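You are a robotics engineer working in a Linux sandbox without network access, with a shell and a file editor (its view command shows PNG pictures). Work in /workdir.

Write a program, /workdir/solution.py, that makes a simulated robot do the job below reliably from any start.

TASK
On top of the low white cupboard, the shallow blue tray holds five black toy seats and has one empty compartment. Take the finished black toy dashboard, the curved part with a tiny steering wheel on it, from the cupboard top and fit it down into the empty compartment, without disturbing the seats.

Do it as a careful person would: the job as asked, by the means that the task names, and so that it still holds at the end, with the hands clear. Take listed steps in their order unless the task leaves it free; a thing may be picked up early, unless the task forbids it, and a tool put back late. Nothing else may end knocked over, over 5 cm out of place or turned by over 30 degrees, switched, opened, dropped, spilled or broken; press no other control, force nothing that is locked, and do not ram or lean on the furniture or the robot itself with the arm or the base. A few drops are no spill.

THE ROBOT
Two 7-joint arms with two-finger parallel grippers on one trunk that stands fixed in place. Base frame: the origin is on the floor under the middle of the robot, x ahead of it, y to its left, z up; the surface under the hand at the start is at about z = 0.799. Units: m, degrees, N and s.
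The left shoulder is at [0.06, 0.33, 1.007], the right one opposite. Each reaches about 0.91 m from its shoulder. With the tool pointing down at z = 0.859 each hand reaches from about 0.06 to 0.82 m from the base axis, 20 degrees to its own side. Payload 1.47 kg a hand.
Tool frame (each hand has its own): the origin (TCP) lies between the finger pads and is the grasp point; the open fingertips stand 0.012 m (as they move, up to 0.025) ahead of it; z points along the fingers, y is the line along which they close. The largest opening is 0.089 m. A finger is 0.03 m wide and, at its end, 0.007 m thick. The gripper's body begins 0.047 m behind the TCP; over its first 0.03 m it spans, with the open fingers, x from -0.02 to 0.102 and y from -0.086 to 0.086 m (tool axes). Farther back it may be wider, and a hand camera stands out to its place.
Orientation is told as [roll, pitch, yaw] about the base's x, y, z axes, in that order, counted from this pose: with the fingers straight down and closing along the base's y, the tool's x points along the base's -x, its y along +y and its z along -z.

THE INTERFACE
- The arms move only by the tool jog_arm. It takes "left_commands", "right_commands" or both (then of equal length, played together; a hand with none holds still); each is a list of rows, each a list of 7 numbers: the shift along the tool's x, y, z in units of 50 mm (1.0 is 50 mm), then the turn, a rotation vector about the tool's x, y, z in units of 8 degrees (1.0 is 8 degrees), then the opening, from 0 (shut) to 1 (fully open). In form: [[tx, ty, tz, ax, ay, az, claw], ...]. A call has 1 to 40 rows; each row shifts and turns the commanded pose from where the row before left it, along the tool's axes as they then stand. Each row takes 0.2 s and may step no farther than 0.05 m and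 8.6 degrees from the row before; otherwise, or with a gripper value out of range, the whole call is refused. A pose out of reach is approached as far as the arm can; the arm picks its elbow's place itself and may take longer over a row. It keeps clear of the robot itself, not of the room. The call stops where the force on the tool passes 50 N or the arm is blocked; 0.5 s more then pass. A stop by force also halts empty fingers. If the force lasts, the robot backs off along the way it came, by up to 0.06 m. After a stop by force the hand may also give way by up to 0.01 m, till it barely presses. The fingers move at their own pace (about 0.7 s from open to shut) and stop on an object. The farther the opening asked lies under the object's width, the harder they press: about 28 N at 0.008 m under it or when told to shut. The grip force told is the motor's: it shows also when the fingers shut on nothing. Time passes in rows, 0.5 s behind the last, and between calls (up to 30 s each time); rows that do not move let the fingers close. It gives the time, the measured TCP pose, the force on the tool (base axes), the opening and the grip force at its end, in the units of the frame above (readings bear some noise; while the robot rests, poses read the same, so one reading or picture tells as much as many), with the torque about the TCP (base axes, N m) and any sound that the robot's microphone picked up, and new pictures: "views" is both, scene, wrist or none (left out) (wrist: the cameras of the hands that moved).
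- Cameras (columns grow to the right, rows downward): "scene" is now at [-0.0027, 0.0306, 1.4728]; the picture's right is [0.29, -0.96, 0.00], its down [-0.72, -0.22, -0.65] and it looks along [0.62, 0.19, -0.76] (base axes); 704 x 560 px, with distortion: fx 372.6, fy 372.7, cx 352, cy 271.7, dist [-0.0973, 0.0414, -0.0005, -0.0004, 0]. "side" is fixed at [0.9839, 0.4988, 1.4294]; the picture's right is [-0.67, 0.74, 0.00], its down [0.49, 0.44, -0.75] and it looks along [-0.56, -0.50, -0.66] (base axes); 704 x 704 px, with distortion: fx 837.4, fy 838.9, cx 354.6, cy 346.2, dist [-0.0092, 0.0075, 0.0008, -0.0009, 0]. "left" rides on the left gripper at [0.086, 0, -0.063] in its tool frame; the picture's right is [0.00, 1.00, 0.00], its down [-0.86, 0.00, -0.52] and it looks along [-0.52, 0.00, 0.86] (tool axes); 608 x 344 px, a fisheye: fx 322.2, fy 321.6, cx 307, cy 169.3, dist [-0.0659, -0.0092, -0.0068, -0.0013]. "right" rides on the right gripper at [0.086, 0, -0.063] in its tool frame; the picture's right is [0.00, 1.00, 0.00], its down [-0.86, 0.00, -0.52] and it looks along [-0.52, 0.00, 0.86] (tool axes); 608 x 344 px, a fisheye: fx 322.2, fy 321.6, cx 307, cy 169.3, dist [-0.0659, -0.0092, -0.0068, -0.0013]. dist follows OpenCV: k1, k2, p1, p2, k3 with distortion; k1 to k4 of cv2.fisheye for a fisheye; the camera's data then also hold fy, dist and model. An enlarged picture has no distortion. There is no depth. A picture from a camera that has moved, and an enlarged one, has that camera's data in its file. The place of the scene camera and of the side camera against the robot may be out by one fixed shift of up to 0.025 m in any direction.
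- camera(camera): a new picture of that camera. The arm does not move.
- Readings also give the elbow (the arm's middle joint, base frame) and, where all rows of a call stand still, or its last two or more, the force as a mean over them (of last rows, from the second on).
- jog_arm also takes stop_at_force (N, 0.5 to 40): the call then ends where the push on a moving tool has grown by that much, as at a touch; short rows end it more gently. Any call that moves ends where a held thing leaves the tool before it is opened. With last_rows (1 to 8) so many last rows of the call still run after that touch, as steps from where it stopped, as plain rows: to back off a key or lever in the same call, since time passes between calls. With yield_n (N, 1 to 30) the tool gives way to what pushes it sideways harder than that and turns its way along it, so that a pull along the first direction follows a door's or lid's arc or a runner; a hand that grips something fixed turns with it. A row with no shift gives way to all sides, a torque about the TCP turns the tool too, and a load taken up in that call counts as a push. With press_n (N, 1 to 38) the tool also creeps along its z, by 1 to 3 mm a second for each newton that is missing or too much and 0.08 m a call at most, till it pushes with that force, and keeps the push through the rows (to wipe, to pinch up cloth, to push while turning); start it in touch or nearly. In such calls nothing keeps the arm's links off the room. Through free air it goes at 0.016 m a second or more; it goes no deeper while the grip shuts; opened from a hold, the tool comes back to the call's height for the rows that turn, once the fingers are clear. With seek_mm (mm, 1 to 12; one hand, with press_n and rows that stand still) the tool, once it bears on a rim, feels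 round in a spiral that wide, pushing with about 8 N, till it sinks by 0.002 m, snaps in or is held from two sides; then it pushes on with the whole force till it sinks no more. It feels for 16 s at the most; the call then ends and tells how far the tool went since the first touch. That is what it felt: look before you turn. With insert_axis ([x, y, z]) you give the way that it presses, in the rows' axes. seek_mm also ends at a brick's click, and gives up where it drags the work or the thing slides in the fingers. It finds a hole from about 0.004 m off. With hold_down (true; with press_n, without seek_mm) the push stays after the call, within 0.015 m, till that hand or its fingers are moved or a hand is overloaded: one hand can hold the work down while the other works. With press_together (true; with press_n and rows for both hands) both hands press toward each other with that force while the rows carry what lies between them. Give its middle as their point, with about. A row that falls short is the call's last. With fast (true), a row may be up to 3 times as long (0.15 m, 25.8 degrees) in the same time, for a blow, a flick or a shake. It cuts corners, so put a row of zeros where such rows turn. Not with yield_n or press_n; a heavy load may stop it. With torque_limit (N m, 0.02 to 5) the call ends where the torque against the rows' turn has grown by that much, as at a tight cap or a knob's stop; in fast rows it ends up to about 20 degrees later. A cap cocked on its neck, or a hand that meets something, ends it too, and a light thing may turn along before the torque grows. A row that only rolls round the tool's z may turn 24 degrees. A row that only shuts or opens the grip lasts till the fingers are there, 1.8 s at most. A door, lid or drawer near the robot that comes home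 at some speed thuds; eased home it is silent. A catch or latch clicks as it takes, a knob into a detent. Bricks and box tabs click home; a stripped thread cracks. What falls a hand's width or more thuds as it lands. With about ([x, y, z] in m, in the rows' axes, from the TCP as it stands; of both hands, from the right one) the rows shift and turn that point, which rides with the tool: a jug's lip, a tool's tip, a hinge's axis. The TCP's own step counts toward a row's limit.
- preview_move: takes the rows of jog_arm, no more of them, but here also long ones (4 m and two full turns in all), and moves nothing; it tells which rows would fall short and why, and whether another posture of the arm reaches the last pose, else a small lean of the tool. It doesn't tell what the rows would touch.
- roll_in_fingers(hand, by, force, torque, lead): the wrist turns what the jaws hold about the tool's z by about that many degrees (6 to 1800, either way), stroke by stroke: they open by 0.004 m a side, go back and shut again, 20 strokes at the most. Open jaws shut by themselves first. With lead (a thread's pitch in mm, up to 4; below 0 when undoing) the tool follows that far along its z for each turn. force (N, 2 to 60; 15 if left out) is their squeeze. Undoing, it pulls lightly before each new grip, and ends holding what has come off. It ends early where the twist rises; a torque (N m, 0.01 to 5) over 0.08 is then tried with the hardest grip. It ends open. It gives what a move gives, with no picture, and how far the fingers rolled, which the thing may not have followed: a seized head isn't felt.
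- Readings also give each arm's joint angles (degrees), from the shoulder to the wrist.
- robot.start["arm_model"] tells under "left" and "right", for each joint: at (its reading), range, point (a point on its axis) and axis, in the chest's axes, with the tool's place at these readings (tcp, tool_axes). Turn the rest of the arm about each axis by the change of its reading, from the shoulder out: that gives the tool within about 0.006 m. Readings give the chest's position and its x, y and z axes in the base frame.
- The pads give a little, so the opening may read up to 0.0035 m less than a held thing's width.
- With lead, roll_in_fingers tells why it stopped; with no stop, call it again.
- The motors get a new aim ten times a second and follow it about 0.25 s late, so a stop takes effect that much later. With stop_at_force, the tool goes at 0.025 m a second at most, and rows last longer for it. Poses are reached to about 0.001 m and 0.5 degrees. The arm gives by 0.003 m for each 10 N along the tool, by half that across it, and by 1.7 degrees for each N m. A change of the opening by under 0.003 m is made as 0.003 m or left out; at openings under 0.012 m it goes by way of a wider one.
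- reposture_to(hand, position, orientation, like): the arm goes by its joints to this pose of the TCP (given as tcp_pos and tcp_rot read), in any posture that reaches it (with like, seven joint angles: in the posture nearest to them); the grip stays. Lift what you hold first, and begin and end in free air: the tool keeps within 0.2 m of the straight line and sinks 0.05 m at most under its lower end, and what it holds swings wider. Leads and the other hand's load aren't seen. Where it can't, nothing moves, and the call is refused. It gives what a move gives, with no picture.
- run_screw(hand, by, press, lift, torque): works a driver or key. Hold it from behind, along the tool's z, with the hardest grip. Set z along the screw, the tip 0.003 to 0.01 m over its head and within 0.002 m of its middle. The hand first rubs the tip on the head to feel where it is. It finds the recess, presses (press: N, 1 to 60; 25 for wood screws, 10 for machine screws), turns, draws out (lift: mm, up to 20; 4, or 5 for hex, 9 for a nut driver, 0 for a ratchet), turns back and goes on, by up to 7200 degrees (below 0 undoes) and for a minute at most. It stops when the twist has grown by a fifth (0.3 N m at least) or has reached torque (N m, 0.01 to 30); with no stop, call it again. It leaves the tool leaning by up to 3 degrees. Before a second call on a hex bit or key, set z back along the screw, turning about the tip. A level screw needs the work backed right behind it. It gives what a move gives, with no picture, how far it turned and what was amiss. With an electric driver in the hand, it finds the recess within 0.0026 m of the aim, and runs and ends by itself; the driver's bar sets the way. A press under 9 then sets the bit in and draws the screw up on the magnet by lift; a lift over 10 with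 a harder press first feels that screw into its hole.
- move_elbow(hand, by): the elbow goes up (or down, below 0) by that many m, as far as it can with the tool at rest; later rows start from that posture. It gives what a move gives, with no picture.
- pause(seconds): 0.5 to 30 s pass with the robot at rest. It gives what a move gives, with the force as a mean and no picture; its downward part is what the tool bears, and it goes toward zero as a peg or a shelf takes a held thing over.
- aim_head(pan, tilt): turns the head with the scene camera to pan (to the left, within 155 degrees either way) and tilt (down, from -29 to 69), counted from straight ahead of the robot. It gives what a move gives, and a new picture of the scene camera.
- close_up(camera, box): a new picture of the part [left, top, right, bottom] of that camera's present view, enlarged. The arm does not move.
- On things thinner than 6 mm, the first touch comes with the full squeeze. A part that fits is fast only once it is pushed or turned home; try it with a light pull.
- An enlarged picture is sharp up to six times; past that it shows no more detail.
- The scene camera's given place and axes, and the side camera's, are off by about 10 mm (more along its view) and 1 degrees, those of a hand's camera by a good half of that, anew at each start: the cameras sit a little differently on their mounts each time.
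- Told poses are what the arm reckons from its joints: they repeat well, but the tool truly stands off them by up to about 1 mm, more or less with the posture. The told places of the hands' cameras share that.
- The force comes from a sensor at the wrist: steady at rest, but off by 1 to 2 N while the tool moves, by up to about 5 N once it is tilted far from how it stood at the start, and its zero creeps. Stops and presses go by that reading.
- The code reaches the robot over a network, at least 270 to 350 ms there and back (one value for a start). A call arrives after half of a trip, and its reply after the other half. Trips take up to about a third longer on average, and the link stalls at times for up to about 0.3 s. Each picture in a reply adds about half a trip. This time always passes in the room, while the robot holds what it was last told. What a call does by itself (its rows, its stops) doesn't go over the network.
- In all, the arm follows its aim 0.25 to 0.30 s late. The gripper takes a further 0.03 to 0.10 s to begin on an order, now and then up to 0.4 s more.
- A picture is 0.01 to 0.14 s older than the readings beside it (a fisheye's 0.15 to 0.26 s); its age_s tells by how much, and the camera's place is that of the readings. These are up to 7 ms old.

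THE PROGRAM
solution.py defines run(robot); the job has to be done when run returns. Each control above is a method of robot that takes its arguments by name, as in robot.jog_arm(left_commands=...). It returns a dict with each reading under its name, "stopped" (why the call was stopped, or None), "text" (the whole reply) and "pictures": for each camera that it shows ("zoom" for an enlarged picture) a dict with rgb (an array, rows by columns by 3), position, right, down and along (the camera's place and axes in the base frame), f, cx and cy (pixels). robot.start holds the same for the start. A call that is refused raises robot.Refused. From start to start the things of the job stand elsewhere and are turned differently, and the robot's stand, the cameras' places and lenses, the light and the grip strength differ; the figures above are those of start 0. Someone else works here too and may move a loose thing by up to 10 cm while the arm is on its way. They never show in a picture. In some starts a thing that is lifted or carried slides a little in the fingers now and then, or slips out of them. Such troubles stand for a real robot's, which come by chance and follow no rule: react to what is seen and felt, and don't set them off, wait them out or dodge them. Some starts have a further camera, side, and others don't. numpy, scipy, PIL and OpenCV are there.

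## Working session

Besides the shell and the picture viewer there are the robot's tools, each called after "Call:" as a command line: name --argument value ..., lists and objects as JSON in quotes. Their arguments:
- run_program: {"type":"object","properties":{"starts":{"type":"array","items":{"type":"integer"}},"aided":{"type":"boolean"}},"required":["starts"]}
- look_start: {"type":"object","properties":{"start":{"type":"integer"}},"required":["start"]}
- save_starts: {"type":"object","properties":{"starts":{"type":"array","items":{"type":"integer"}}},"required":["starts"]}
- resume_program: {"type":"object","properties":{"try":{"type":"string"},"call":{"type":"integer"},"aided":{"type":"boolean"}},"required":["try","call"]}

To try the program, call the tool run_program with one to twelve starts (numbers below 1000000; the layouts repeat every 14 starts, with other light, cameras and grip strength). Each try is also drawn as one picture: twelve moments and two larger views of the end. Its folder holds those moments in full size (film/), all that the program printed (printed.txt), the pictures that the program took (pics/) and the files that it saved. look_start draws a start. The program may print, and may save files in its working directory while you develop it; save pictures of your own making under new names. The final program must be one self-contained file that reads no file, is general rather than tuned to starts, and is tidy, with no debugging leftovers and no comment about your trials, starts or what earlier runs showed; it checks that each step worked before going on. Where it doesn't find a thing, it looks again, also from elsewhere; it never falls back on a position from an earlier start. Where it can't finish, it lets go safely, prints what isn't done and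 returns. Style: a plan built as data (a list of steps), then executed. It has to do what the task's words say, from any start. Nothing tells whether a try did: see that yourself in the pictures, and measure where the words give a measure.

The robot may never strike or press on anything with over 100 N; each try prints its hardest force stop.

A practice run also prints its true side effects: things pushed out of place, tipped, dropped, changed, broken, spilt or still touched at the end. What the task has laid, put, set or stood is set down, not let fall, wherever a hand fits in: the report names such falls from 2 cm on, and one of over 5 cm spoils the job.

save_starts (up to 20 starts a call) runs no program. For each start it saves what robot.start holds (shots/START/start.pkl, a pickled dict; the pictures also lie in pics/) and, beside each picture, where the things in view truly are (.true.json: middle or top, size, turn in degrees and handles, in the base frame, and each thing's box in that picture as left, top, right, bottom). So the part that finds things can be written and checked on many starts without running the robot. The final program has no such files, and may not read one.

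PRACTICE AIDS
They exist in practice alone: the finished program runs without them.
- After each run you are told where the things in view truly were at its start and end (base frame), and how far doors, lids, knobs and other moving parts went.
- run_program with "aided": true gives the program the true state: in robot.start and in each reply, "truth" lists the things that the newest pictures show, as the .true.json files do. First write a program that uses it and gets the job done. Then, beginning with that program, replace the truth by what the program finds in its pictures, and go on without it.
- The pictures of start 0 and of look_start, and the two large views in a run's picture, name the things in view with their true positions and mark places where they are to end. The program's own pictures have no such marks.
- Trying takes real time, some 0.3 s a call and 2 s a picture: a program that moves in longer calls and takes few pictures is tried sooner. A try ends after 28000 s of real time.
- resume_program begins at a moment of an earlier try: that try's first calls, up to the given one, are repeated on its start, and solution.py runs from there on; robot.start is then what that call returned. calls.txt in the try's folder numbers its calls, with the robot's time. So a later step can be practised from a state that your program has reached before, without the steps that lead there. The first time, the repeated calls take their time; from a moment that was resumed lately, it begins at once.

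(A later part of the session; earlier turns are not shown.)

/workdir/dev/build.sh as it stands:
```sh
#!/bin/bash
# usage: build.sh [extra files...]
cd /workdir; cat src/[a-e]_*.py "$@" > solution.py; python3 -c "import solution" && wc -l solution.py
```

```bash
cd /workdir && cat src/b_vision.py
```

```text
# ------------------------------------------------------------------------------------- pictures

class View:
    """A picture with its camera. Flat coordinates are those of an ideal camera of focal length 1.

    The mount corrects the camera's told pose. For the hand camera, the tool's pose and the opening
    tell where the fingers block the view.
    """

    def __init__(self, picture, mount=np.eye(4), tool=None, opening=0.0):
        self.picture, self.tool, self.opening = picture, tool, opening
        self.rgb = picture["rgb"].astype(np.float32)
        self.light = cv2.GaussianBlur((self.rgb[..., 0] / 255) ** 1.6, (0, 0), 0.8)
        self.told = told_pose(picture)
        self.set_mount(mount)

    def set_mount(self, mount, with_pads=True):
        self.pose, self.blocked = self.told @ mount, []
        if self.tool is not None:
            fingers = link_shape(self.opening) + (pad_shape(self.opening) if with_pads else [])
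            self.blocked = [ConvexHull(self.flatten(moved(self.tool, piece))) for piece in fingers]

    def flatten(self, points):
        return flatten(moved(inverse(self.pose), points))

    def pixels(self, flat):
        picture = self.picture
        radius = np.linalg.norm(flat, axis=-1, keepdims=True) + 1e-9
        if picture.get("model") == "fisheye":
            angle = np.arctan(radius)
            flat = flat * angle / radius * np.polyval([*picture["dist"][::-1], 1], angle ** 2)
        elif picture.get("dist") is not None:
            flat = flat * np.polyval([picture["dist"][1], picture["dist"][0], 1], radius ** 2)
        return flat * (picture["f"], picture.get("fy", picture["f"])) + (picture["cx"], picture["cy"])

    def sample(self, image, flat):
        """An image's values at a 2-D array of flat points; NaN outside the picture."""
        return cv2.remap(image, self.pixels(flat).astype(np.float32), None, cv2.INTER_LINEAR, borderValue=[np.nan] * 4)

    def top_down(self, points):
        """The colours at a 2-D array of points in the room; NaN where they are not in view."""
        flat = self.flatten(points)
        colours = self.sample(self.rgb, flat)
        colours[covered(self.blocked, flat, 0.02) | (np.linalg.norm(flat, axis=-1) > 1.4)] = np.nan
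        return colours


def told_pose(picture):
    axes = np.stack([picture["right"], picture["down"], picture["along"]], axis=1)
    return frame(picture["position"], Rotation.from_matrix(axes).as_matrix())


def flatten(points):
    return points[..., :2] / np.maximum(points[..., 2:], 0.005)


def covered(hulls, points, margin=0.0):
    inside = np.zeros(points.shape[:-1], bool)
    for hull in hulls:
        inside |= (points @ hull.equations[:, :-1].T + hull.equations[:, -1]).max(axis=-1) < margin
    return inside


def grid(centre, half_x, half_y, cell):
    """A level grid of points round a centre; rows run along x and columns along y."""
    x, y = np.meshgrid(np.arange(-half_x, half_x, cell), np.arange(-half_y, half_y, cell), indexing="ij")
    return np.stack([x, y, 0 * x], axis=-1) + centre


def balanced(colours):
    """Colours relative to the white of the cupboard top, which is the brightest large area."""
    seen = colours[np.isfinite(colours[..., 0])]
    if len(seen) == 0:
        return colours
    light = seen.min(axis=1)
    return colours / np.median(seen[light >= np.percentile(light, 75)], axis=0)


def saturation(colours):
    return 1 - colours.min(axis=-1) / (colours.max(axis=-1) + 1e-6)


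def darkness(colours):
    return np.clip((0.75 - colours[..., 0]) / 0.35, 0, 1)


def search(evidence, points, shape, border):
    """Where a shape, with a clear border round it, best covers a map of evidence.

    Gives the best (score, pose) for each yaw, the best first; a score of 1 is a perfect match.
    """
    cell = points[1, 0, 0] - points[0, 0, 0]
    half = int((np.linalg.norm(np.vstack(shape), axis=1).max() + border) / cell) + 1
    found = []
    for yaw in range(0, 360, 6):
        outside = np.ones((2 * half + 1, 2 * half + 1), np.uint8)
        for piece in shape:
            corners = moved(turn("z", yaw), piece)[:, 1::-1] / cell + half
            cv2.fillConvexPoly(outside, cv2.convexHull(np.round(corners * 16).astype(np.int32)), 0, shift=4)
        distance = distance_transform_edt(outside) * cell
        inside, ring = distance == 0, (distance > 0) & (distance <= border)
        scores = cv2.filter2D(evidence.astype(np.float32), -1, inside / inside.sum() - ring / ring.sum())
        best = np.unravel_index(scores.argmax(), scores.shape)
        found.append((scores[best], shift(*points[best][:2]) @ turn("z", yaw)))
    return sorted(found, key=lambda match: -match[0])


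def outline(in_camera, shape, blocked):
    """Points of a shape that lie on its unhidden outline, and the outward directions in the picture."""
    hulls = [ConvexHull(flatten(moved(in_camera, piece))) for piece in shape]
    corners = np.vstack(shape)
    spacing = np.ptp(corners, axis=0).max() / 60 / moved(in_camera, corners)[:, 2].mean()
    points, normals = [], []
    for piece, hull in zip(shape, hulls):
        for (i, j), line in zip(hull.simplices, hull.equations):
            count = min(round(np.linalg.norm(hull.points[i] - hull.points[j]) / spacing), 100)
            points += [piece[i] + (piece[j] - piece[i]) * (k + 0.5) / count for k in range(count)]
            normals += [line[:2]] * count
    points, normals = np.reshape(points, (-1, 3)), np.reshape(normals, (-1, 2))
    flat = flatten(moved(in_camera, points))
    shown = ~covered(hulls, flat + normals * spacing / 3) & ~covered(blocked, flat, 0.015)
    return points[shown], normals[shown]


def match_edges(view, in_camera, shape, reach):
    """For each outline point, the strongest step from dark to light within reach across the outline."""
    points, normals = outline(in_camera, shape, view.blocked)
    if len(points) == 0:
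        return points, normals, normals, np.zeros(0)
    placed = moved(in_camera, points)
    offsets = np.linspace(-1, 1, 41) * reach / np.maximum(placed[:, 2:], 0.005)
    flat = flatten(placed)[:, None] + normals[:, None] * offsets[..., None]
    profiles = view.sample(view.light, flat)
    seen = np.isfinite(profiles).all(axis=1)
    profiles, flat = profiles[seen], flat[seen]
    best = gaussian_filter1d(profiles, 1.5, axis=1, order=1, mode="nearest").argmax(axis=1)
    rows = np.arange(len(best))
    inner, outer = profiles[rows, np.maximum(best - 8, 0)], profiles[rows, np.minimum(best + 8, 40)]
    return points[seen], normals[seen], flat[rows, best], (outer - inner) / (outer + inner + 0.02)


def fit_outlines(sights, spread, reaches):
    """Fit unknowns so that the outlines of shapes meet the edges in pictures.

    A sight is (view, shape, in_camera), where in_camera(unknowns) is the shape's pose in that camera.
    The spread tells how far from zero each unknown may be expected. Edges are sought within each
    reach (mm) in turn. Gives the unknowns and the share of the outlines that is borne out.
    """
    unknowns, prior = np.zeros(len(spread)), 1 / np.square(spread)

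    def misses(values):
        errors = []
        for (_, _, in_camera), (points, normals, edges, _) in zip(sights, matches):
            placed = moved(in_camera(values), points)
            errors.append(((flatten(placed) - edges) * normals).sum(axis=1) * placed[:, 2] / MM)
        return np.concatenate(errors)

    for reach in reaches:
        matches = [match_edges(view, in_camera(unknowns), shape, reach * MM) for view, shape, in_camera in sights]
        trust = np.clip(np.concatenate([match[3] for match in matches]) / 0.15 - 0.5, 0, 1)
        if trust.sum() < 20:
            return unknowns, 0.0
        for _ in range(3):
            errors = misses(unknowns)
            slopes = np.stack([misses(unknowns + step) - errors for step in np.eye(len(spread)) * 0.01], axis=1) / 0.01
            weights = trust / (1 + (errors / (0.25 * reach)) ** 2)
            unknowns = unknowns - np.linalg.solve(slopes.T * weights @ slopes + np.diag(prior),
                                                  slopes.T * weights @ errors + prior * unknowns)
    return unknowns, np.mean(trust * (np.abs(misses(unknowns)) < 0.4 * reaches[-1]))


def fit_pose(views, shape, guess, spread, reaches):
    """Refine a shape's pose; spread is in mm and degrees along and about its own axes."""
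    sights = [(view, shape, lambda step, start=inverse(view.pose) @ guess: start @ nudge(step)) for view in views]
    step, support = fit_outlines(sights, spread, reaches)
    return guess @ nudge(step), support


def edge_field(view):
    """At each pixel the direction of the edge there, with its angle doubled so that its sense does not matter."""
    smooth = cv2.GaussianBlur(view.rgb, (0, 0), 1.5)
    across, down = cv2.Sobel(smooth, -1, 1, 0), cv2.Sobel(smooth, -1, 0, 1)
    energy = (across ** 2 + down ** 2).sum(axis=-1, keepdims=True)
    return np.dstack([(across ** 2 - down ** 2).sum(axis=-1), (2 * across * down).sum(axis=-1)]) / (energy + 3 * np.median(energy) + 1)


def fit_faint(views, guess, spread):
    """The dashboard's pose and support before the shaded tray, where its edges are faint and of either sense.

    Poses are drawn at random, ever closer round the best so far, and scored by the edges under their outlines.
    """
    random, fields, best = np.random.default_rng(0), [edge_field(view) for view in views], np.zeros((1, 6))
    for blur, size in ((4.5, 1), (4.5, 1), (3, 0.6), (3, 0.4), (1.5, 0.3), (1.5, 0.2), (0.5, 0.1), (0.5, 0.06)):
        steps = np.vstack([best, random.choice(best, 1500) + random.normal(size=(1500, 6)) * spread * size])
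        turns, support = Rotation.from_rotvec(steps[:, 3:], degrees=True).as_matrix(), 0
        for view, field in zip(views, fields):
            in_camera = inverse(view.pose) @ guess
            points, normals = outline(in_camera @ nudge(best[0]), DASHBOARD, view.blocked)
            flat = flatten(moved(in_camera, points @ turns.transpose(0, 2, 1) + steps[:, None, :3] * MM))
            seen = np.nan_to_num(view.sample(cv2.GaussianBlur(field, (0, 0), blur), flat))
            wanted = np.c_[normals[:, 0] ** 2 - normals[:, 1] ** 2, 2 * normals[:, 0] * normals[:, 1]]
            support = support + (seen * wanted).sum(axis=-1).mean(axis=-1) / len(views)
        order = np.argsort(0.01 * np.square(steps / spread).mean(axis=1) - support)
        best = steps[order[:30]]
    return guess @ nudge(best[0]), support[order[0]]


def find_tray(view):
    """The tray's rough pose from one picture: a blue oblong of its size on white ground. None if there is none."""
    cell, found = 0.003, []
    points = grid((*WORK_MIDDLE, NOMINAL_TOP + RIM / 2), *WORK_HALF_SIZE, cell)
    colours = balanced(view.top_down(points))
    blue = colours[..., 2] - colours[..., :2].mean(axis=-1) > 0.17 * colours[..., 2] + 0.01
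    blue = binary_opening(binary_fill_holes(binary_closing(blue)), iterations=2)
    for contour in cv2.findContours(blue.astype(np.uint8), cv2.RETR_EXTERNAL, cv2.CHAIN_APPROX_SIMPLE)[0]:
        corners = cv2.boxPoints(cv2.minAreaRect(contour))
        width, length = sorted(np.diff(corners[:3, ::-1], axis=0) * cell, key=np.linalg.norm)
        if 0.16 < np.linalg.norm(length) < 0.23 and 0.065 < np.linalg.norm(width) < 0.14:
            oblong = cv2.fillConvexPoly(np.zeros(blue.shape, np.uint8), corners.astype(np.int32), 1) > 0
            ground = colours[binary_dilation(oblong, iterations=5) & ~oblong].min(axis=-1) > 0.6
            pose = shift(*points[oblong].mean(axis=0)[:2], NOMINAL_TOP) @ turn("z", np.degrees(np.arctan2(length[1], length[0])))
            found.append((blue[oblong].mean() * ground.mean(), pose))
    score, pose = max(found, key=lambda match: match[0], default=(0, None))
    return pose if score > 0.6 else None


def calibrate(views, tray):
    """How the hand camera truly sits on its mount, and the tray's pose, from several views of the tray.

    The tray alone brings the camera close; the finger pads then tie it to the hand.
    """
    def camera(unknowns, view):
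        return inverse(view.told @ mount @ nudge(unknowns))

    def tray_pose(unknowns):
        return tray @ nudge([*unknowns[6:9], 0, 0, unknowns[9]])

    on_tray = [(view, TRAY, lambda u, view=view: camera(u, view) @ tray_pose(u)) for view in views]
    on_pads = [(view, pad_shape(view.opening), lambda u, view=view: camera(u, view) @ view.tool) for view in views]
    mount = np.eye(4)
    for sights, reaches in ((on_tray, [30, 20, 12, 8, 5]), (on_tray + on_pads, [5, 4, 3, 3])):
        for view in views:
            view.set_mount(mount, with_pads=sights is on_tray)
        unknowns, support = fit_outlines(sights, [6, 6, 6, 1, 1, 1, 20, 20, 0.5, 5], reaches)
        mount, tray = mount @ nudge(unknowns), tray_pose(unknowns)
    for view in views:
        view.set_mount(mount)
    return mount, tray, support


def cell_blue(view, tray):
    """How blue the middle of each compartment looks; a seat in it hides the blue floor."""
    middles = [view.top_down(moved(tray @ cell, grid((0, 0, 0.008), 0.016, 0.008, MM))) for cell in CELLS]
    return np.array([np.mean(colours[..., 2] - colours[..., 0]) for colours in middles])


def find_dashboard(view, room, centre, half_size):
    """The pose of the dashboard where it lies on the cupboard top near a centre, and its support."""
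    points = grid((centre[0], centre[1], room.top + 0.007), half_size, half_size, half_size / 100)
    evidence = np.nan_to_num(darkness(balanced(view.top_down(points)))) * room.is_open(points)
    matches = search(evidence, points, DASHBOARD, 0.007)
    if matches[0][0] < 0.3:
        return None, 0.0
    best = shift(z=room.top) @ matches[0][1]
    guesses = [best @ turn("z", yaw) for yaw in (0, 180)]
    return max((fit_lying([view], guess, [6, 4, 2.5, 1.5]) for guess in guesses), key=lambda fit: fit[1])


def fit_lying(views, guess, reaches):
    return fit_pose(views, DASHBOARD, guess, [10, 10, 0.001, 0.001, 0.001, 15], reaches)


class Room:
    """What stands on the cupboard top: wherever no view shows the bare top, something stands.

    The tray and the yellow dish are low; anything else counts as tall.
    """

    CELL = 0.002
    LOW, TALL, OVERHANG = 0.021, 0.13, 0.005

    def __init__(self, views, tray):
        self.top = tray[2, 3]
        self.points = grid((*WORK_MIDDLE, self.top), *WORK_HALF_SIZE, self.CELL)
        white = bare = yellow = np.zeros(self.points.shape[:2], bool)
        for view in views:
            colours = cv2.GaussianBlur(balanced(view.top_down(self.points)), (3, 3), 0.6)
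            light, tint = colours.min(axis=-1), saturation(colours)
            white = white | (light > 0.75) & (tint < 0.08)
            bare = bare | (light > 0.6) & (tint < 0.2)
            yellow = yellow | (colours[..., 2] < 0.6 * colours[..., 0]) & (colours[..., 1] > 0.25)
        _, labels, stats, _ = cv2.connectedComponentsWithStats(binary_opening(white, iterations=6).astype(np.uint8))
        largest = labels == 1 + stats[1:, cv2.CC_STAT_AREA].argmax()
        corners = cv2.boxPoints(cv2.minAreaRect(cv2.findNonZero(largest.astype(np.uint8))))
        self.surface = cv2.fillConvexPoly(np.zeros(largest.shape, np.uint8), corners.astype(np.int32), 1) > 0
        self.taken = binary_opening(binary_erosion(self.surface, iterations=8) & ~bare, iterations=2)
        self.dish = binary_dilation(binary_opening(yellow & self.taken, iterations=4), iterations=8)
        self.tray = self.under(tray, TRAY, 0.001)
        self.around_tray = self.under(tray, TRAY, 0.012)
        self.leave_out(None)

    def leave_out(self, part):
        """Work out the distances to everything but the dashboard."""
        others = self.taken & ~self.around_tray
        if part is not None:
            others &= ~self.under(part, DASHBOARD, 0.012)
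        self.to_tray = self.distances(self.tray)
        self.to_low = self.distances(others)
        self.to_tall = self.distances(binary_opening(others & ~self.dish, np.ones((6, 6)))) - self.OVERHANG
        self.to_any = self.distances(others | self.tray | ~self.surface)

    def distances(self, mask):
        if not mask.any():
            return np.ones(mask.shape)
        return (distance_transform_edt(~mask) - distance_transform_edt(mask) + mask - 0.5) * self.CELL

    def clearance(self, points, with_tray=True):
        """The least distance from some points to the things that stand about."""
        layers = [(self.to_low, self.LOW), (self.to_tall, self.TALL)] + [(self.to_tray, RIM)] * with_tray
        return min(np.maximum(self.at(layer, points), points[..., 2] - self.top - height).min() for layer, height in layers)

    def bare_around(self, points):
        """How far the bare top extends round the spots under some points."""
        return self.at(self.to_any, points).min()

    def under(self, pose, shape, margin):
        """The cells of the map that lie under a shape."""
        return covered([ConvexHull(moved(pose, np.vstack(shape))[:, :2])], self.points[..., :2], margin)

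    def at(self, layer, points):
        cells = (points[..., :2] - self.points[0, 0, :2]) / self.CELL
        return map_coordinates(layer, np.moveaxis(cells, -1, 0), order=1, mode="nearest")

    def is_open(self, points):
        return self.at((self.surface & ~self.tray).astype(float), points)
```

```bash
cd /workdir && cat src/c_hand.py src/d_planner.py
```

```text
# ---------------------------------------------------------------------------------------- robot

class Setback(Exception):
    """A step did not work."""


FULL_OPENING = 0.089
CLEAR_HEIGHT, ALOFT_HEIGHT = 0.17, 0.28  # above the cupboard top: for straight moves, and for swings
TOOL_AT_ZERO = np.diag([-1.0, 1.0, -1.0, 1.0])


def tool_pose(reading, side):
    return shift(*reading[f"{side}_tcp_pos"]) @ turn("xyz", reading[f"{side}_tcp_rot"]) @ TOOL_AT_ZERO


def chest_pose(reading):
    return frame(reading["chest position"], np.transpose(reading["chest axes"]))


def pose_arguments(pose):
    angles = Rotation.from_matrix((pose @ TOOL_AT_ZERO)[:3, :3]).as_euler("xyz", degrees=True)
    return {"position": pose[:3, 3].tolist(), "orientation": angles.tolist()}


class Hand:
    """The left hand and its camera."""

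    POSTURES = ([-55, 40, 65, 110, -40, 50, 0], [0, 0, 0, 110, 0, 55, 0])  # elbow out, elbow up

    def __init__(self, robot):
        self.robot = robot
        self.take(robot.start)
        self.asked_opening, self.mount = FULL_OPENING, np.eye(4)
        self.camera_in_tool = inverse(self.pose) @ told_pose(robot.start["pictures"]["left"])
        joints = moved(chest_pose(robot.start), robot.start["arm_model"]["left"]["point"])
        self.shoulder, elbow, wrist = joints[[0, 3, 5]]
        self.arm_length = np.linalg.norm(elbow - self.shoulder) + np.linalg.norm(wrist - elbow)
        self.wrist_in_tool = moved(inverse(self.pose), wrist)

    def spare_reach(self, tool):
        """How much farther than to this pose the arm could stretch."""
        shoulder, wrist = moved(inverse(tool), self.shoulder), self.wrist_in_tool
        return self.arm_length - np.hypot(np.hypot(*shoulder[:2]) - np.hypot(*wrist[:2]), shoulder[2] - wrist[2])

    def bearing(self, point):
        """The direction from the shoulder to a point."""
        return np.degrees(np.arctan2(point[1] - self.shoulder[1], point[0] - self.shoulder[0]))

    def rows(self, path, step, swing):
        poses = [self.pose]
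        for goal in path:
            poses += between(poses[-1], goal, step, swing)
        steps = [inverse(a) @ b for a, b in zip(poses, poses[1:] + poses[-1:])]
        return [[*(s[:3, 3] / 0.05).tolist(), *(rotation_vector(s) / 8).tolist(), self.asked_opening / FULL_OPENING] for s in steps]

    def can_follow(self, path):
        return "every row is in reach" in self.robot.preview_move(left_commands=self.rows(path, 0.3, 45))["text"]

    def jog(self, path, step=0.04, swing=8.0, touch=None):
        """Go through some poses in straight lines; with touch, stop at that many newtons."""
        rows = self.rows(path, step, swing)
        guard = {"stop_at_force": touch} if touch else {}
        for first in range(0, len(rows), 40):
            self.take(self.robot.jog_arm(left_commands=rows[first:first + 40], **guard))

    def move(self, *path, **manner):
        self.jog(path, **manner)
        if not near(self.pose, path[-1], 0.004, 2):
            raise Setback("the hand fell short of its goal")

    def rise_to(self, height):
        if self.pose[2, 3] < height - MM:
            self.jog([shift(z=height - self.pose[2, 3]) @ self.pose])

    def aloft(self, pose):
        """The pose lifted high above all things and drawn in to within easy reach."""
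        out = (pose[:3, 3] - self.shoulder)[:2]
        return shift(*unit(out) * min(0.6 - np.linalg.norm(out), 0), NOMINAL_TOP + ALOFT_HEIGHT - pose[2, 3]) @ pose

    def reposture(self, pose, like=POSTURES[0]):
        """Take a fresh posture above a pose. The tool may swing wide and sink meanwhile, so it is lifted first."""
        self.rise_to(NOMINAL_TOP + CLEAR_HEIGHT)
        self.jog([self.aloft(self.pose)])
        self.take(self.robot.reposture_to(hand="left", like=list(like), **pose_arguments(self.aloft(pose))))

    def line_up(self, path):
        """Hover over the start of a path, in a posture from which the arm can go the whole way."""
        hover = shift(z=CLEAR_HEIGHT - 0.02) @ path[0]
        for like in self.POSTURES:
            self.reposture(hover, like)
            if self.can_follow([hover, *path]):
                self.move(hover)
                return
        raise Setback("the arm cannot go the whole way")

    def set_opening(self, opening):
        self.asked_opening = min(opening, FULL_OPENING)
        self.take(self.robot.jog_arm(left_commands=[[0, 0, 0, 0, 0, 0, self.asked_opening / FULL_OPENING]] * 3))

    def take(self, reply):
        self.pose = tool_pose(reply, "left")
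        self.opening, self.squeeze = reply["left_gripper_width"], reply["left_gripper_force"]
        if reply["stopped"]:
            raise Setback(f"the arm stopped: {reply['stopped']}")

    def aim(self, target, distance, tilt=0.0, roll=0.0):
        """Point the camera roughly at a target, tilted away from the shoulder, changing posture if need be."""
        camera = shift(*target) @ turn("ZY", [self.bearing(target), 180 - tilt]) @ turn("z", roll - 90) @ shift(z=-distance)
        goal = camera @ inverse(self.camera_in_tool)
        self.rise_to(NOMINAL_TOP + CLEAR_HEIGHT)
        self.jog([goal])
        if not near(self.pose, goal, 0.03, 12):
            self.reposture(goal)
            self.jog([goal])

    def look(self):
        return self.view(self.robot.camera(camera="left"), "left")

    def zoom(self, part, margin):
        """An enlarged picture of the dashboard at this pose and of a margin round it."""
        view = View(self.robot.start["pictures"]["left"])
        in_camera = inverse(self.pose @ self.camera_in_tool @ self.mount) @ part
        middle = view.pixels(flatten(moved(in_camera, DASHBOARD_CORNERS.mean(axis=0))))
        size = np.array(view.rgb.shape[1::-1])
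        half = np.minimum(max(view.picture["f"] * (0.03 + margin) / in_camera[2, 3], 50), size / 2)
        middle = np.clip(middle, half, size - half)
        corners = np.r_[middle - half, middle + half].round().astype(int).tolist()
        return self.view(self.robot.close_up(camera="left", box=corners), "zoom")

    def view(self, reply, name):
        """A picture also gives the freshest reading of the hand's pose."""
        self.pose = told_pose(reply["pictures"][name]) @ inverse(self.camera_in_tool)
        return View(reply["pictures"][name], self.mount, self.pose, self.opening)


# ------------------------------------------------------------------------------------- planning

PART_WIDTH = 0.0555                     # the opening with the dashboard held by its ends
PICK_OPENING, GRIP_OPENING, RELEASE_GAIN = 0.072, 0.045, 0.006
PAD_GAP = 0.002                         # from the pads to the cupboard top, or to the tray's rim
CONTACT = np.array([0.0023, 0.001, 0.0095])  # midway between the hook and the other end
CARRY_LIFT = 0.026
HAND_AT_PICK, HAND_AT_PLACE, HAND_SHUT = (skin(hand_shape(opening)) for opening in (PICK_OPENING, PART_WIDTH + RELEASE_GAIN, 0))


def leaning(heading, pitch, opening):
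    """The tool with the fingers leaning toward a heading, the camera above them and their lowest corners at the origin."""
    return turn("ZYX", [heading, -pitch, 180]) @ shift(0.015, 0, -fingertip(opening))


def grip_pose(heading, pitch):
    """The tool in the dashboard's frame, with one corner of each pad beside an end."""
    off_centre = (CONTACT[2] - PAD_GAP) / np.tan(np.radians(2 * pitch))
    return shift(*CONTACT[:2], PAD_GAP) @ turn("z", heading) @ shift(x=-off_centre) @ leaning(0, pitch, PART_WIDTH)


def pose_merit(room, hand, tool, hand_points, with_tray):
    """How well a tool pose keeps clear of things and within reach; None if it does not."""
    clearance, reach = room.clearance(moved(tool, hand_points), with_tray), hand.spare_reach(tool)
    twist = (np.degrees(np.arctan2(tool[1, 2], tool[0, 2])) - hand.bearing(tool[:3, 3]) + 180) % 360 - 180
    if clearance < 0 or reach < 0.01 or abs(twist) > 115:
        return None
    return 0.6 * min(clearance / MM, 12) + 0.1 * min(reach / MM, 50) - 0.03 * max(abs(twist) - 70, 0)


def footprint(part):
    """The middle and the size of the dashboard's outline from above."""
    corners = moved(part, DASHBOARD_CORNERS)[:, :2]
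    return (corners.min(axis=0) + corners.max(axis=0)) / 2, np.ptp(corners, axis=0)


def best_placing(room, hand, cell, held):
    """The merit and the tool pose for letting go into a cell of a dashboard held so; None if there is none.

    The dashboard has the most play when it lies a little askew, so several yaws are weighed.
    """
    options = []
    for flip, yaw in itertools.product((0, 180), range(-22, 12, 2)):
        middle, size = footprint(turn("z", flip + yaw))
        play = (CELL_SIZE - size).min() / 2
        tool = cell @ shift(*-middle) @ turn("z", flip + yaw) @ inverse(held)
        fall = cell[2, 3] - FLOOR + RIM + PAD_GAP - moved(tool, np.vstack(pad_shape(PART_WIDTH)))[:, 2].min()
        tool = shift(z=fall) @ tool
        merit = pose_merit(room, hand, tool, HAND_AT_PLACE, with_tray=False)
        if merit is not None and play > MM and fall < 0.018:
            options.append((merit + 4 * play / MM, tool))
    return max(options, key=lambda option: option[0], default=None)


def best_grip(room, hand, part, cell):
    """The grip that best suits both the dashboard's place and the cell."""
    options = []
    for side, skew, pitch in itertools.product((90, -90), (0, -7, -13), (35, 42, 49, 55)):
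        grip = grip_pose(side + skew, pitch)
        merit = pose_merit(room, hand, part @ grip, HAND_AT_PICK, with_tray=True)
        placing = merit is not None and best_placing(room, hand, cell, inverse(grip))
        if placing:
            options.append((merit + placing[0] - 0.2 * abs(skew) - 0.03 * abs(pitch - 42), grip))
    if not options:
        raise Setback("no grip keeps clear of the things around")
    return max(options, key=lambda option: option[0])[1]


def staging_pose(room, placing, held):
    """A pose short of the cell, at carrying height, with the held dashboard over the bare top."""
    tool = shift(z=room.top + CARRY_LIFT - (placing @ held)[2, 3]) @ placing
    poses = [shift(*-unit(tool[:2, 2]) * distance) @ tool for distance in np.arange(0.04, 0.15, 0.005)]
    return max(poses, key=lambda pose: min(room.bare_around(moved(pose @ held, DASHBOARD_CORNERS)), 0.02))


def carry_route(room, start, goal, held):
    """Poses from start to goal that keep the hand clear and the dashboard over the bare top."""
    def margin(poses):
        return min(min(room.clearance(moved(pose, HAND_AT_PLACE)) - 0.004,
                       room.bare_around(moved(pose @ held, DASHBOARD_CORNERS))) for pose in poses)

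    spin = rotation_vector(inverse(start) @ goal)
    middle = shift(*(goal - start)[:3, 3] / 2) @ start
    detours = sorted(itertools.product(np.arange(-2, 3) * 0.05, repeat=2), key=np.linalg.norm)
    wanted, routes = min(0.004, margin([start, goal]) - MM), []
    for detour, share in itertools.product(detours, (0.5, 0, 1)):
        via = shift(*detour) @ middle @ nudge([0, 0, 0, *spin * share])
        routes.append((margin(between(start, via) + between(via, goal)), [via, goal]))
        if routes[-1][0] >= wanted:
            break
    return max(routes, key=lambda route: route[0])[1]


def push_stroke(room, hand, part, way):
    """The first and last tool pose for pushing the dashboard some way, with shut fingers that skim the rim."""
    points, height, along = moved(part, skin(DASHBOARD, MM)), room.top + RIM + 1.2 * MM, unit([*way, 0])
    proud = points[points[:, 2] > min(height, points[:, 2].max() - MM)]
    rear = proud[proud @ along < (proud @ along).min() + 0.004].mean(axis=0)
    pads, options = [ConvexHull(np.vstack(pad_shape(0)))], []
    for heading, pitch in itertools.product(range(-45, 46, 15), (45, 55)):
        tool = shift(*rear[:2], height) @ leaning(hand.bearing(rear) + heading, pitch, 0)
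        approach = [shift(*along * distance) @ tool for distance in np.arange(-0.04, 0, MM / 2)]
        touch = next((pose for pose in approach if covered(pads, moved(inverse(pose), proud), -MM / 2).any()), tool)
        first = shift(*along * (((points - rear) @ along).min() - 0.008)) @ touch
        last = shift(*way) @ touch
        merits = [pose_merit(room, hand, pose, HAND_SHUT, with_tray=False) for pose in (first, last)]
        if None not in merits:
            options.append((min(merits) - 0.02 * abs(heading), [first, last]))
    if not options:
        raise Setback("the fingers cannot get at the dashboard")
    return max(options, key=lambda option: option[0])[1]
```

```bash
cd /workdir && cat src/e_job.py; cat dev/hook.py dev/x_drop.py
```

```text
# -------------------------------------------------------------------------------------- the job

class Job:
    """The steps of the job and what they have found out. A step raises Setback if it did not work."""

    HEAD_AIMS = ((0, 43), (25, 43), (-25, 43), (0, 58), (0, 30))
    TRAY_VIEWS = ((0.30, 20, 0), (0.34, 35, 70), (0.34, 35, -70))    # distance, tilt, roll
    TOP_VIEWS = ((-0.24, -0.03), (-0.17, 0.13))                      # looked at from above, beside the tray
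    CELL_VIEWS = ((0.28, 0), (0.33, 40))                             # distance, tilt

    def __init__(self, robot):
        self.robot, self.hand = robot, Hand(robot)
        self.room = self.tray = self.cell = None        # the cell is the empty compartment, in the tray's frame
        self.part = self.seated = None                  # the dashboard as last seen, and as it is to lie
        self.grip = self.held = self.placing = None     # held is the dashboard in the tool's frame
        self.views, self.way_back = [], []

    def clear_the_view(self):
        """Raise the right forearm about its elbow, which stays where it is, and draw the left hand aside."""
        start = self.robot.start
        arm, chest = start["arm_model"]["right"], chest_pose(start)
        elbow, bend = chest @ shift(*arm["point"][3]), np.array([0, 0, 0, -40, 0, 0, 0])
        raised = elbow @ nudge([0, 0, 0, *np.multiply(arm["axis"][3], bend[3])]) @ inverse(elbow) @ tool_pose(start, "right")
        self.hand.take(self.robot.reposture_to(hand="right", like=(arm["at"] + bend).tolist(), **pose_arguments(raised)))
        self.hand.reposture(shift(0.45, 0.33) @ leaning(0, 20, FULL_OPENING))

    def spot_the_tray(self):
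        for pan, tilt in self.HEAD_AIMS:
            self.tray = find_tray(View(self.robot.aim_head(pan=pan, tilt=tilt)["pictures"]["scene"]))
            if self.tray is not None:
                return
        raise Setback("no blue tray is in sight")

    def survey(self):
        """Calibrate the hand camera on the tray, find the empty compartment and map the cupboard top."""
        hand, views = self.hand, []
        hand.set_opening(FULL_OPENING)
        for distance, tilt, roll in self.TRAY_VIEWS:
            hand.aim(self.tray[:3, 3], distance, tilt, roll)
            views.append(hand.look())
            seen = find_tray(views[-1])
            self.tray = self.tray if seen is None else seen
        for offset in self.TOP_VIEWS:
            hand.aim(self.tray[:3, 3] + (*offset, 0), 0.36)
            views.append(hand.look())
        hand.mount, self.tray, support = calibrate(views, self.tray)
        if support < 0.6:
            raise Setback("the tray's outline does not fit the pictures")
        blue = cell_blue(views[0], self.tray)
        if not blue.max() > 1.3 * np.sort(blue)[-2]:
            raise Setback("no compartment stands out as empty")
        self.cell, self.views, self.part = CELLS[blue.argmax()], views, None
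        self.room = Room(views, self.tray)

    def locate_the_dashboard(self):
        """Find it in the survey's pictures unless its place is roughly known, then measure it from above."""
        hand = self.hand
        if self.part is None:
            self.part, support = max((find_dashboard(view, self.room, WORK_MIDDLE, 0.4) for view in self.views), key=lambda fit: fit[1])
            if support < 0.35:
                raise Setback("the dashboard is not in sight")
        for _ in range(3):
            expected = self.part
            hand.aim(expected[:3, 3], 0.28)
            view = hand.look()
            self.part, support = find_dashboard(view, self.room, expected[:3, 3], 0.17)
            if support < 0.35:
                break
            if difference(self.part, expected)[0] < 0.04:
                self.part, support = find_dashboard(hand.zoom(self.part, 0.03), self.room, self.part[:3, 3], 0.06)
                if support < 0.7:
                    break
                self.room = Room(self.views + [view], self.tray)
                self.room.leave_out(self.part)
                return
        raise Setback("the dashboard is not where it was seen")

    def reach_for_it(self):
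        """Choose a grip that suits the whole way to the compartment, and hover over it."""
        hand, cell = self.hand, self.tray @ self.cell
        self.grip = best_grip(self.room, hand, self.part, cell)
        pick, held = self.part @ self.grip, inverse(self.grip)
        placing, lifted = best_placing(self.room, hand, cell, held)[1], shift(z=CARRY_LIFT) @ pick
        hand.set_opening(PICK_OPENING)
        hand.line_up([pick, lifted, *carry_route(self.room, lifted, staging_pose(self.room, placing, held), held), placing])

    def take_it(self):
        """Come down in stages, measuring the dashboard anew at each, then close on its ends and lift it."""
        hand = self.hand
        for height in (0.06, 0.02, 0.0):
            hand.move(shift(z=height) @ self.part @ self.grip, touch=5 if height < 0.05 else None)
            part, support = fit_lying([hand.zoom(self.part, 0.015)], self.part, [5, 3, 2, 1.5])
            if support < 0.6 or not near(part, self.part, 0.008 if height else 0.003, 6):
                raise Setback("the dashboard has been moved")
            self.part = part
        self.held, self.way_back = inverse(hand.pose) @ self.part, []
        hand.set_opening(GRIP_OPENING)
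        self.check_the_grip()
        hand.move(shift(z=CARRY_LIFT) @ hand.pose, step=0.01)
        self.measure_in_hand()

    def carry_it(self):
        """Carry it low over the bare top to a spot short of the tray, and see how it sits in the fingers."""
        self.plan_the_placing()
        start = self.hand.pose
        route = carry_route(self.room, start, staging_pose(self.room, self.placing, self.held), self.held)
        self.hand.move(*route, step=0.02, swing=6)
        self.way_back = [*route[::-1], start]
        self.measure_in_hand()

    def measure_the_tray(self):
        tray, support = fit_pose([self.hand.look()], TRAY, self.tray, [10, 10, 0.3, 0.001, 0.001, 3], [8, 4, 2, 2])
        if support < 0.5 or not near(tray, self.tray, 0.01, 5):
            raise Setback("the tray is not where it was seen")
        self.tray = tray

    def fit_it_in(self):
        """Bring it to the mouth of the compartment, and let go once it is seen to be in line with it."""
        hand, hover = self.hand, shift(z=0.005)
        self.plan_the_placing()
        hand.move(shift(z=hand.pose[2, 3] - self.placing[2, 3]) @ self.placing, hover @ self.placing, touch=5)
        self.measure_the_tray()
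        for _ in range(3):
            self.plan_the_placing()
            hand.move(hover @ self.placing, self.placing, touch=5)
            expected = hand.pose @ self.held
            self.part, support = fit_faint([hand.zoom(expected, 0.008)], expected, [2, 2, 0.5, 2, 2, 4])
            if support < 0.35:
                break
            if near(self.part, expected, 0.0008, 4):
                hand.set_opening(hand.opening + RELEASE_GAIN)
                self.held = None
                hand.move(shift(z=0.04) @ hand.pose, step=0.015)
                return
            self.held = inverse(hand.pose) @ self.part
            hand.move(hover @ hand.pose)
        raise Setback("the dashboard keeps shifting in the fingers")

    def see_it_seated(self):
        """Check that it lies on the compartment's floor. If it hangs on the rim, ease it in, or else off the tray."""
        for _ in range(5):
            self.inspect_the_cell()
            cell = self.tray @ self.cell
            in_cell = inverse(cell) @ self.part
            level = (moved(in_cell, DASHBOARD_CORNERS) - DASHBOARD_CORNERS)[:, 2].max() < 0.004
            middle = footprint(in_cell)[0]
            if level and np.all(np.abs(middle) < 0.008):
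                return
            if level:
                raise Setback("the dashboard lies beside the tray")
            over_tray = self.room.is_open(self.part[None, :3, 3])[0] < 0.5
            with contextlib.suppress(Setback, self.robot.Refused):
                self.push_it(cell[:2, :2] @ (-middle if over_tray else unit(middle) * 0.03))
        raise Setback("the dashboard stays caught on the rim")

    def withdraw(self):
        self.hand.rise_to(NOMINAL_TOP + CLEAR_HEIGHT)
        self.hand.jog([self.hand.aloft(self.hand.pose)])

    def check_the_grip(self):
        if abs(self.hand.opening - PART_WIDTH) > 0.004 or self.hand.squeeze < 5:
            raise Setback("the dashboard is not held by its ends")

    def measure_in_hand(self):
        hand = self.hand
        self.check_the_grip()
        view = hand.zoom(hand.pose @ self.held, 0.008)
        part, support = fit_pose([view], DASHBOARD, hand.pose @ self.held, [4, 4, 1, 6, 3, 8], [5, 3, 2, 1.2, 1.2])
        if support < 0.6:
            raise Setback("the dashboard has shifted in the fingers")
        self.held = inverse(hand.pose) @ part

    def plan_the_placing(self):
        cell = self.tray @ self.cell
        placing = best_placing(self.room, self.hand, cell, self.held)
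        if placing is None:
            raise Setback("the dashboard cannot go in as it is held")
        self.placing = placing[1]
        self.seated = shift(z=cell[2, 3] - (self.placing @ self.held)[2, 3]) @ self.placing @ self.held

    def inspect_the_cell(self):
        """Find the dashboard in the compartment, or tipped on the rim that it crossed on its way there."""
        hand, views, back = self.hand, [], -unit(self.placing[:2, 2])
        hand.rise_to(NOMINAL_TOP + CLEAR_HEIGHT)
        hand.set_opening(FULL_OPENING)
        for distance, tilt in self.CELL_VIEWS:
            hand.aim(self.seated[:3, 3], distance, tilt)
            views.append(hand.zoom(self.seated, 0.03))
        guesses = [shift(*back * short, abs(tip) * 0.1 * MM) @ self.seated @ turn("x", tip)
                   for short, tip in ((0, 0), (0, 30), (0.012, 30), (0.012, -15), (0.026, 45), (0.026, -15))]
        part, support = max((fit_faint(views, guess, [4, 5, 3, 12, 8, 8]) for guess in guesses), key=lambda fit: fit[1])
        if support < 0.39:
            raise Setback("the dashboard is not on the tray")
        self.part = part

    def push_it(self, way):
        hand = self.hand
        first, last = push_stroke(self.room, hand, self.part, way)
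        hand.set_opening(0)
        hand.line_up([first, last])
        hand.move(shift(z=0.025) @ first)
        hand.move(first, last, touch=3)
        hand.move(shift(z=0.03) @ first)

    def let_go_safely(self):
        """Set down what is still held where it was picked up, open the fingers and lift the hand clear."""
        hand = self.hand
        if self.held is not None:
            with contextlib.suppress(Setback, self.robot.Refused):
                if hand.squeeze > 5 and self.way_back:
                    hand.rise_to(self.way_back[0][2, 3])
                    hand.jog(self.way_back, step=0.02, swing=6)
                if hand.squeeze > 5:
                    lowest = moved(hand.pose @ self.held, DASHBOARD_CORNERS)[:, 2].min()
                    hand.jog([shift(z=min(self.room.top + MM - lowest, 0)) @ hand.pose], touch=5)
            self.part, self.held = hand.pose @ self.held, None
            with contextlib.suppress(Setback, self.robot.Refused):
                hand.set_opening(PART_WIDTH + RELEASE_GAIN)
        with contextlib.suppress(Setback, self.robot.Refused):
            hand.rise_to(NOMINAL_TOP + CLEAR_HEIGHT)


Step = collections.namedtuple("Step", "name action fallback")  # the fallback names the step to go on from after a setback

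PLAN = [
    Step("clear the view", Job.clear_the_view, fallback="clear the view"),
    Step("spot the tray", Job.spot_the_tray, fallback="clear the view"),
    Step("survey the cupboard top", Job.survey, fallback="clear the view"),
    Step("locate the dashboard", Job.locate_the_dashboard, fallback="survey the cupboard top"),
    Step("reach for it", Job.reach_for_it, fallback="survey the cupboard top"),
    Step("take it", Job.take_it, fallback="locate the dashboard"),
    Step("carry it to the tray", Job.carry_it, fallback="locate the dashboard"),
    Step("measure the tray", Job.measure_the_tray, fallback="survey the cupboard top"),
    Step("fit it into the compartment", Job.fit_it_in, fallback="see it seated"),
    Step("see it seated", Job.see_it_seated, fallback="locate the dashboard"),
    Step("withdraw the hand", Job.withdraw, fallback="withdraw the hand"),
]
MAX_SETBACKS = 8


def run(robot):
    job, names = Job(robot), [step.name for step in PLAN]
    index = setbacks = 0
    while index < len(PLAN):
        step = PLAN[index]
        try:
            step.action(job)
            index += 1
        except (Setback, robot.Refused) as trouble:
            print(f"Could not {step.name}: {trouble}")
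            job.let_go_safely()
            setbacks += 1
            if setbacks > MAX_SETBACKS:
                print("Not done:", ", ".join(names[index:]))
                return
            index = names.index(step.fallback)
    print("Done: the dashboard lies in the compartment.")


# ---- development hook (not part of the final program)
import pickle, time, traceback
np.set_printoptions(precision=1, suppress=True, linewidth=220)
LOG = open('log.txt', 'w'); FITS = []; STATE = dict(truth={}, job=None, step='')
def log(*a): print(*a, file=LOG, flush=True)
def fmt(p): return f"{p[:3,3]*1e3} {Rotation.from_matrix(p[:3,:3]).as_euler('xyz',degrees=True)}"
def true_part():
    d = STATE['truth'].get('finished toy dashboard')
    return None if d is None else (d['centre'], d['yaw'], d['tilt'])
class Spy:
    def __init__(s, r): s.r = r; s.start = r.start; s.Refused = r.Refused; s.note(r.start)
    def note(s, o):
        for t in o.get('truth', []) or []: STATE['truth'][t['name']] = t
    def __getattr__(s, name):
        def call(**kw):
            o = getattr(s.r, name)(**kw); s.note(o)
            if name == 'preview_move': log('  preview', o['text'][:300].replace('\n', ' '))
            elif name in ('jog_arm', 'reposture_to'):
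                log(f"  {name[:3]} t={o['clock']} n={len(kw.get('left_commands', []))} {np.array(o['left_tcp_pos'])*1e3} q={np.round(o['left_joint angles']).astype(int)} e={np.round(np.array(o['left_elbow'])*1e3).astype(int)} w={o['left_gripper_width']*1e3:.1f} g={o['left_gripper_force']} F={o['left_force']}", o['stopped'] or '', *[l for l in o['text'].split('\n') if 'sound' in l.lower() or 'heard' in l.lower()])
            return o
        return call
def _pack(v): return (v.picture, inverse(v.told)@v.pose, v.tool, v.opening)
def _note(views, tray, guess, p, s, faint=False):
    log(f"  fit {'tray' if tray else 'faint' if faint else 'part'} s={s:.2f} {fmt(p)} d={fmt(inverse(guess)@p)}", '' if tray else true_part())
    FITS.append(dict(step=STATE['step'], views=[_pack(v) for v in views], tray=tray, guess=guess, pose=p, support=s, truth=true_part(), traypose=STATE['job'].tray, cell=STATE['job'].cell))
_fit_pose, _fit_faint = fit_pose, fit_faint
def fit_pose(views, shape, guess, spread, reaches):
    p, s = _fit_pose(views, shape, guess, spread, reaches)
    if views[0].picture.get('model') != 'fisheye' or shape is TRAY: _note(views, shape is TRAY, guess, p, s)
    return p, s
def fit_faint(views, guess, spread):
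    p, s = _fit_faint(views, guess, spread); _note(views, False, guess, p, s, True)
    return p, s
_best_grip = best_grip
def best_grip(room, hand, part, cell):
    t = time.time(); g = _best_grip(room, hand, part, cell)
    if g is not None:
        pl = best_placing(room, hand, cell, inverse(g))[1]
        log(f"  grip head={np.degrees(np.arctan2(g[1,2],g[0,2])):.0f} pitch={np.degrees(np.arccos(-g[2,2])):.0f} pickhead={np.degrees(np.arctan2((part@g)[1,2],(part@g)[0,2])):.0f} clear={room.clearance(moved(part@g,HAND_AT_PICK))*1e3:.1f} reach={hand.spare_reach(part@g)*1e3:.0f} | placehead={np.degrees(np.arctan2(pl[1,2],pl[0,2])):.0f} clear={room.clearance(moved(pl,HAND_AT_PLACE),False)*1e3:.1f} reach={hand.spare_reach(pl)*1e3:.0f} cpu={time.time()-t:.1f}")
    return g
_push_stroke = push_stroke
def push_stroke(room, hand, part, way):
    t = time.time(); r = _push_stroke(room, hand, part, way); log('  push', way*1e3, fmt(r[0]), fmt(r[1]), f'cpu={time.time()-t:.1f}'); return r
def wrap(f):
    def g(job):
        STATE['job'] = job; STATE['step'] = f.__name__; log(f.__name__)
        try: getattr(job, f.__name__)()
        except Setback as e: log('  SETBACK', e); raise
    g.__name__ = f.__name__; g.__doc__ = f.__doc__
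    return g
_w = {}
PLAN = [s._replace(action=wrap(s.action)) for s in PLAN]
_run = run
def run(robot):
    try: _run(Spy(robot))
    except Exception: log(traceback.format_exc()); raise
    finally:
        j = STATE['job']
        pickle.dump(dict(fits=FITS, views=[_pack(v) for v in j.views], tray=j.tray, cell=j.cell), open('fits.pkl', 'wb'))
def next_case(name, cases):
    "each try takes the next case of a list"
    import os
    for i in range(1000):
        try: os.close(os.open(f'/workdir/dev/cases/{name}_{i}', os.O_CREAT | os.O_EXCL)); return cases[i % len(cases)]
        except FileExistsError: pass

# ---- experiment: let go off the mark, to see how the part comes to lie
CASES=[(0,3,0),(0,-3,0),(0,5,0),(0,-6,0),(5,0,0),(-5,0,0),(-9,0,4),(-14,0,8),(-19,0,10),(-24,0,10),(-30,0,10),(-37,0,10)]
def _drop(self):
    hand=self.hand
    st=hand.robot.start
    try: case=next_case('drop',CASES)
    except Exception as e: log('nocounter',e); case=CASES[int(abs(sum(st['left_tcp_pos']))*1e4)%len(CASES)]
    log('CASE',case); print('CASE',case)
    self.plan_the_placing()
    hover=shift(z=.005)
    hand.move(shift(z=hand.pose[2, 3] - self.placing[2, 3]) @ self.placing, hover @ self.placing, touch=5)
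    self.measure_the_tray(); self.plan_the_placing()
    fwd=np.r_[self.placing[:2,2],0];fwd/=np.linalg.norm(fwd);side=np.cross([0,0,1],fwd)
    goal=shift(*(fwd*case[0]+side*case[1]+np.array([0,0,case[2]]))*MM)@self.placing
    hand.move(hover@goal,goal,touch=5)
    self.part=hand.pose@self.held
    hand.set_opening(hand.opening + RELEASE_GAIN); self.held=None
    hand.move(shift(z=0.06) @ hand.pose, step=0.015)
Job.fit_it_in=_drop
```

```bash
cd /workdir && dev/build.sh dev/hook.py && rm -f log.txt && cat dev/lib.py dev/pics.py dev/t_hung.py && ls runs
```

```text
1058 solution.py
import pickle,time,sys,glob
exec(''.join(open(f).read() for f in sorted(glob.glob('/workdir/src/[a-e]_*.py'))))
np.set_printoptions(precision=2,suppress=True,linewidth=200)
def mk(v): return View(*v)
def draw(v,pose,shape=DASHBOARD,im=None,col=(0,0,255),gamma=.6):
    if im is None: im=((v.rgb[...,::-1]/255)**gamma*255).astype('uint8').copy()
    if pose is None: return im
    ic=inverse(v.pose)@pose;pts,nr=outline(ic,shape,v.blocked)
    for q in v.pixels(flatten(moved(ic,pts))): cv2.circle(im,tuple(int(round(a)) for a in q),1,col,-1)
    return im
def sheet(tiles,n,sz=450,name='viz/a.png'):
    out=[]
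    for t in tiles:
        lab=None
        if isinstance(t,tuple): t,lab=t
        k=sz/max(t.shape[:2]);t=cv2.resize(t,None,fx=k,fy=k,interpolation=cv2.INTER_AREA);o=np.zeros((sz,sz,3),'uint8');o[:t.shape[0],:t.shape[1]]=t[:sz,:sz]
        if lab: cv2.putText(o,lab,(4,16),0,.55,(0,255,255),1)
        out.append(o)
    while len(out)%n: out.append(out[0]*0)
    cv2.imwrite(name,np.vstack([np.hstack(out[i:i+n]) for i in range(0,len(out),n)]))
def fits(run): return pickle.load(open(f'/workdir/runs/{run}/fits.pkl','rb'))['fits']
exec(open('/workdir/dev/lib.py').read())
import json,os
def load(p):
    j=json.load(open(p[:-4]+'.json')); j['rgb']=cv2.imread(p)[...,::-1].copy(); return j
class FakeRobot:
    def __init__(s,n): s.start=pickle.load(open(f'/workdir/shots/{n%14}/start.pkl','rb'))
def rebuild(run,k=0):
    "the k-th survey of a run: hand, views, tray, room"
    hand=Hand(FakeRobot(int(run.split('start')[1])))
    P=[p for p in sorted(glob.glob(f'/workdir/runs/{run}/pics/*_left.png')) if '000_' not in p][k:k+6]
    views=[]
    for p in P:
        j=load(p); views.append(View(j,np.eye(4),told_pose(j)@inverse(hand.camera_in_tool),.0887))
    tray=find_tray(views[2]); hand.mount,tray,s=calibrate(views[:5],tray); views[5].set_mount(hand.mount)
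    return hand,views,tray,Room(views,tray)
def roomim(room,views=None):
    im=np.zeros(room.taken.shape+(3,),'uint8'); im[room.surface]=200; im[room.to_tall+room.OVERHANG<0]=(0,0,255); im[room.to_low<0]=(0,200,255); im[room.tray]=(255,100,0)
    return im
def crop(im): return np.ascontiguousarray(im[140:430,140:580][::-1,::-1])
def fk(start,q,side='left'):
    m=start['arm_model'][side];T=np.eye(4)
    for a,p,ax,at in zip(q,m['point'],m['axis'],m['at']):
        T=T@shift(*p)@nudge([0,0,0,*np.multiply(ax,a-at)])@shift(*-np.array(p))
    return chest_pose(start)@T@frame(m['tcp'],np.transpose(m['tool_axes']))
exec(open('dev/lib.py').read())
T=[]
def centred(cell,part):
    level=turn('z',np.degrees(np.arctan2(*(inverse(cell)@part)[1::-1,0]))); c=moved(level,DASHBOARD_CORNERS)[:,:2]
    return cell@shift(*-(c.min(0)+c.max(0))/2)@level
for r in sorted(glob.glob('runs/012_*'))+sorted(glob.glob('runs/011_*'))[:6]:
    F=fits(r[5:])
    if not F: continue
    b=F[-1];cell=b['traypose']@b['cell'];vs=[mk(v) for v in b['views']][-2:]
    g=centred(cell,b['guess']); back=np.array([-1.,0,0])
    t=time.time();res=[]
    for d,roll in ((0,0),(0,30),(12,30),(12,-15),(26,45),(26,-15)):
        res.append(fit_faint(vs,shift(*back*d*MM)@shift(z=abs(roll)*.1*MM)@g@turn('x',roll),[4,5,3,12,8,8]))
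    p,s=max(res,key=lambda f:f[1]);e=inverse(cell)@p
    rise=(moved(e,DASHBOARD_CORNERS)-DASHBOARD_CORNERS)[:,2].max()
    print(r[5:],np.array([f[1] for f in res]),'rise %.1f'%(rise*1e3),e[:3,3]*1e3,Rotation.from_matrix(e[:3,:3]).as_euler('xyz',degrees=True).round(),b['truth'][2],'%.1f'%(time.time()-t))
    T+=[(draw(v,p),r[-2:]) for v in vs]
sheet(T[:24],6,320)
002_start4
003_start4
004_start4
005_start10
006_start4
007_start0
007_start1
007_start10
007_start12
007_start13
007_start2
007_start3
007_start5
007_start7
007_start8
007_start9
008_start4
009_start4
010_start14
010_start15
010_start16
010_start17
010_start19
010_start21
010_start24
010_start27
011_start18
011_start20
011_start22
011_start23
011_start25
011_start26
011_start29
011_start30
011_start31
011_start33
011_start35
011_start36
012_start36
012_start37
012_start38
012_start39
012_start40
012_start41
012_start42
012_start43
012_start44
012_start45
012_start46
012_start47
013_start36
013_start37
013_start38
013_start39
013_start40
013_start41
013_start42
013_start43
013_start44
013_start45
013_start46
013_start47
```

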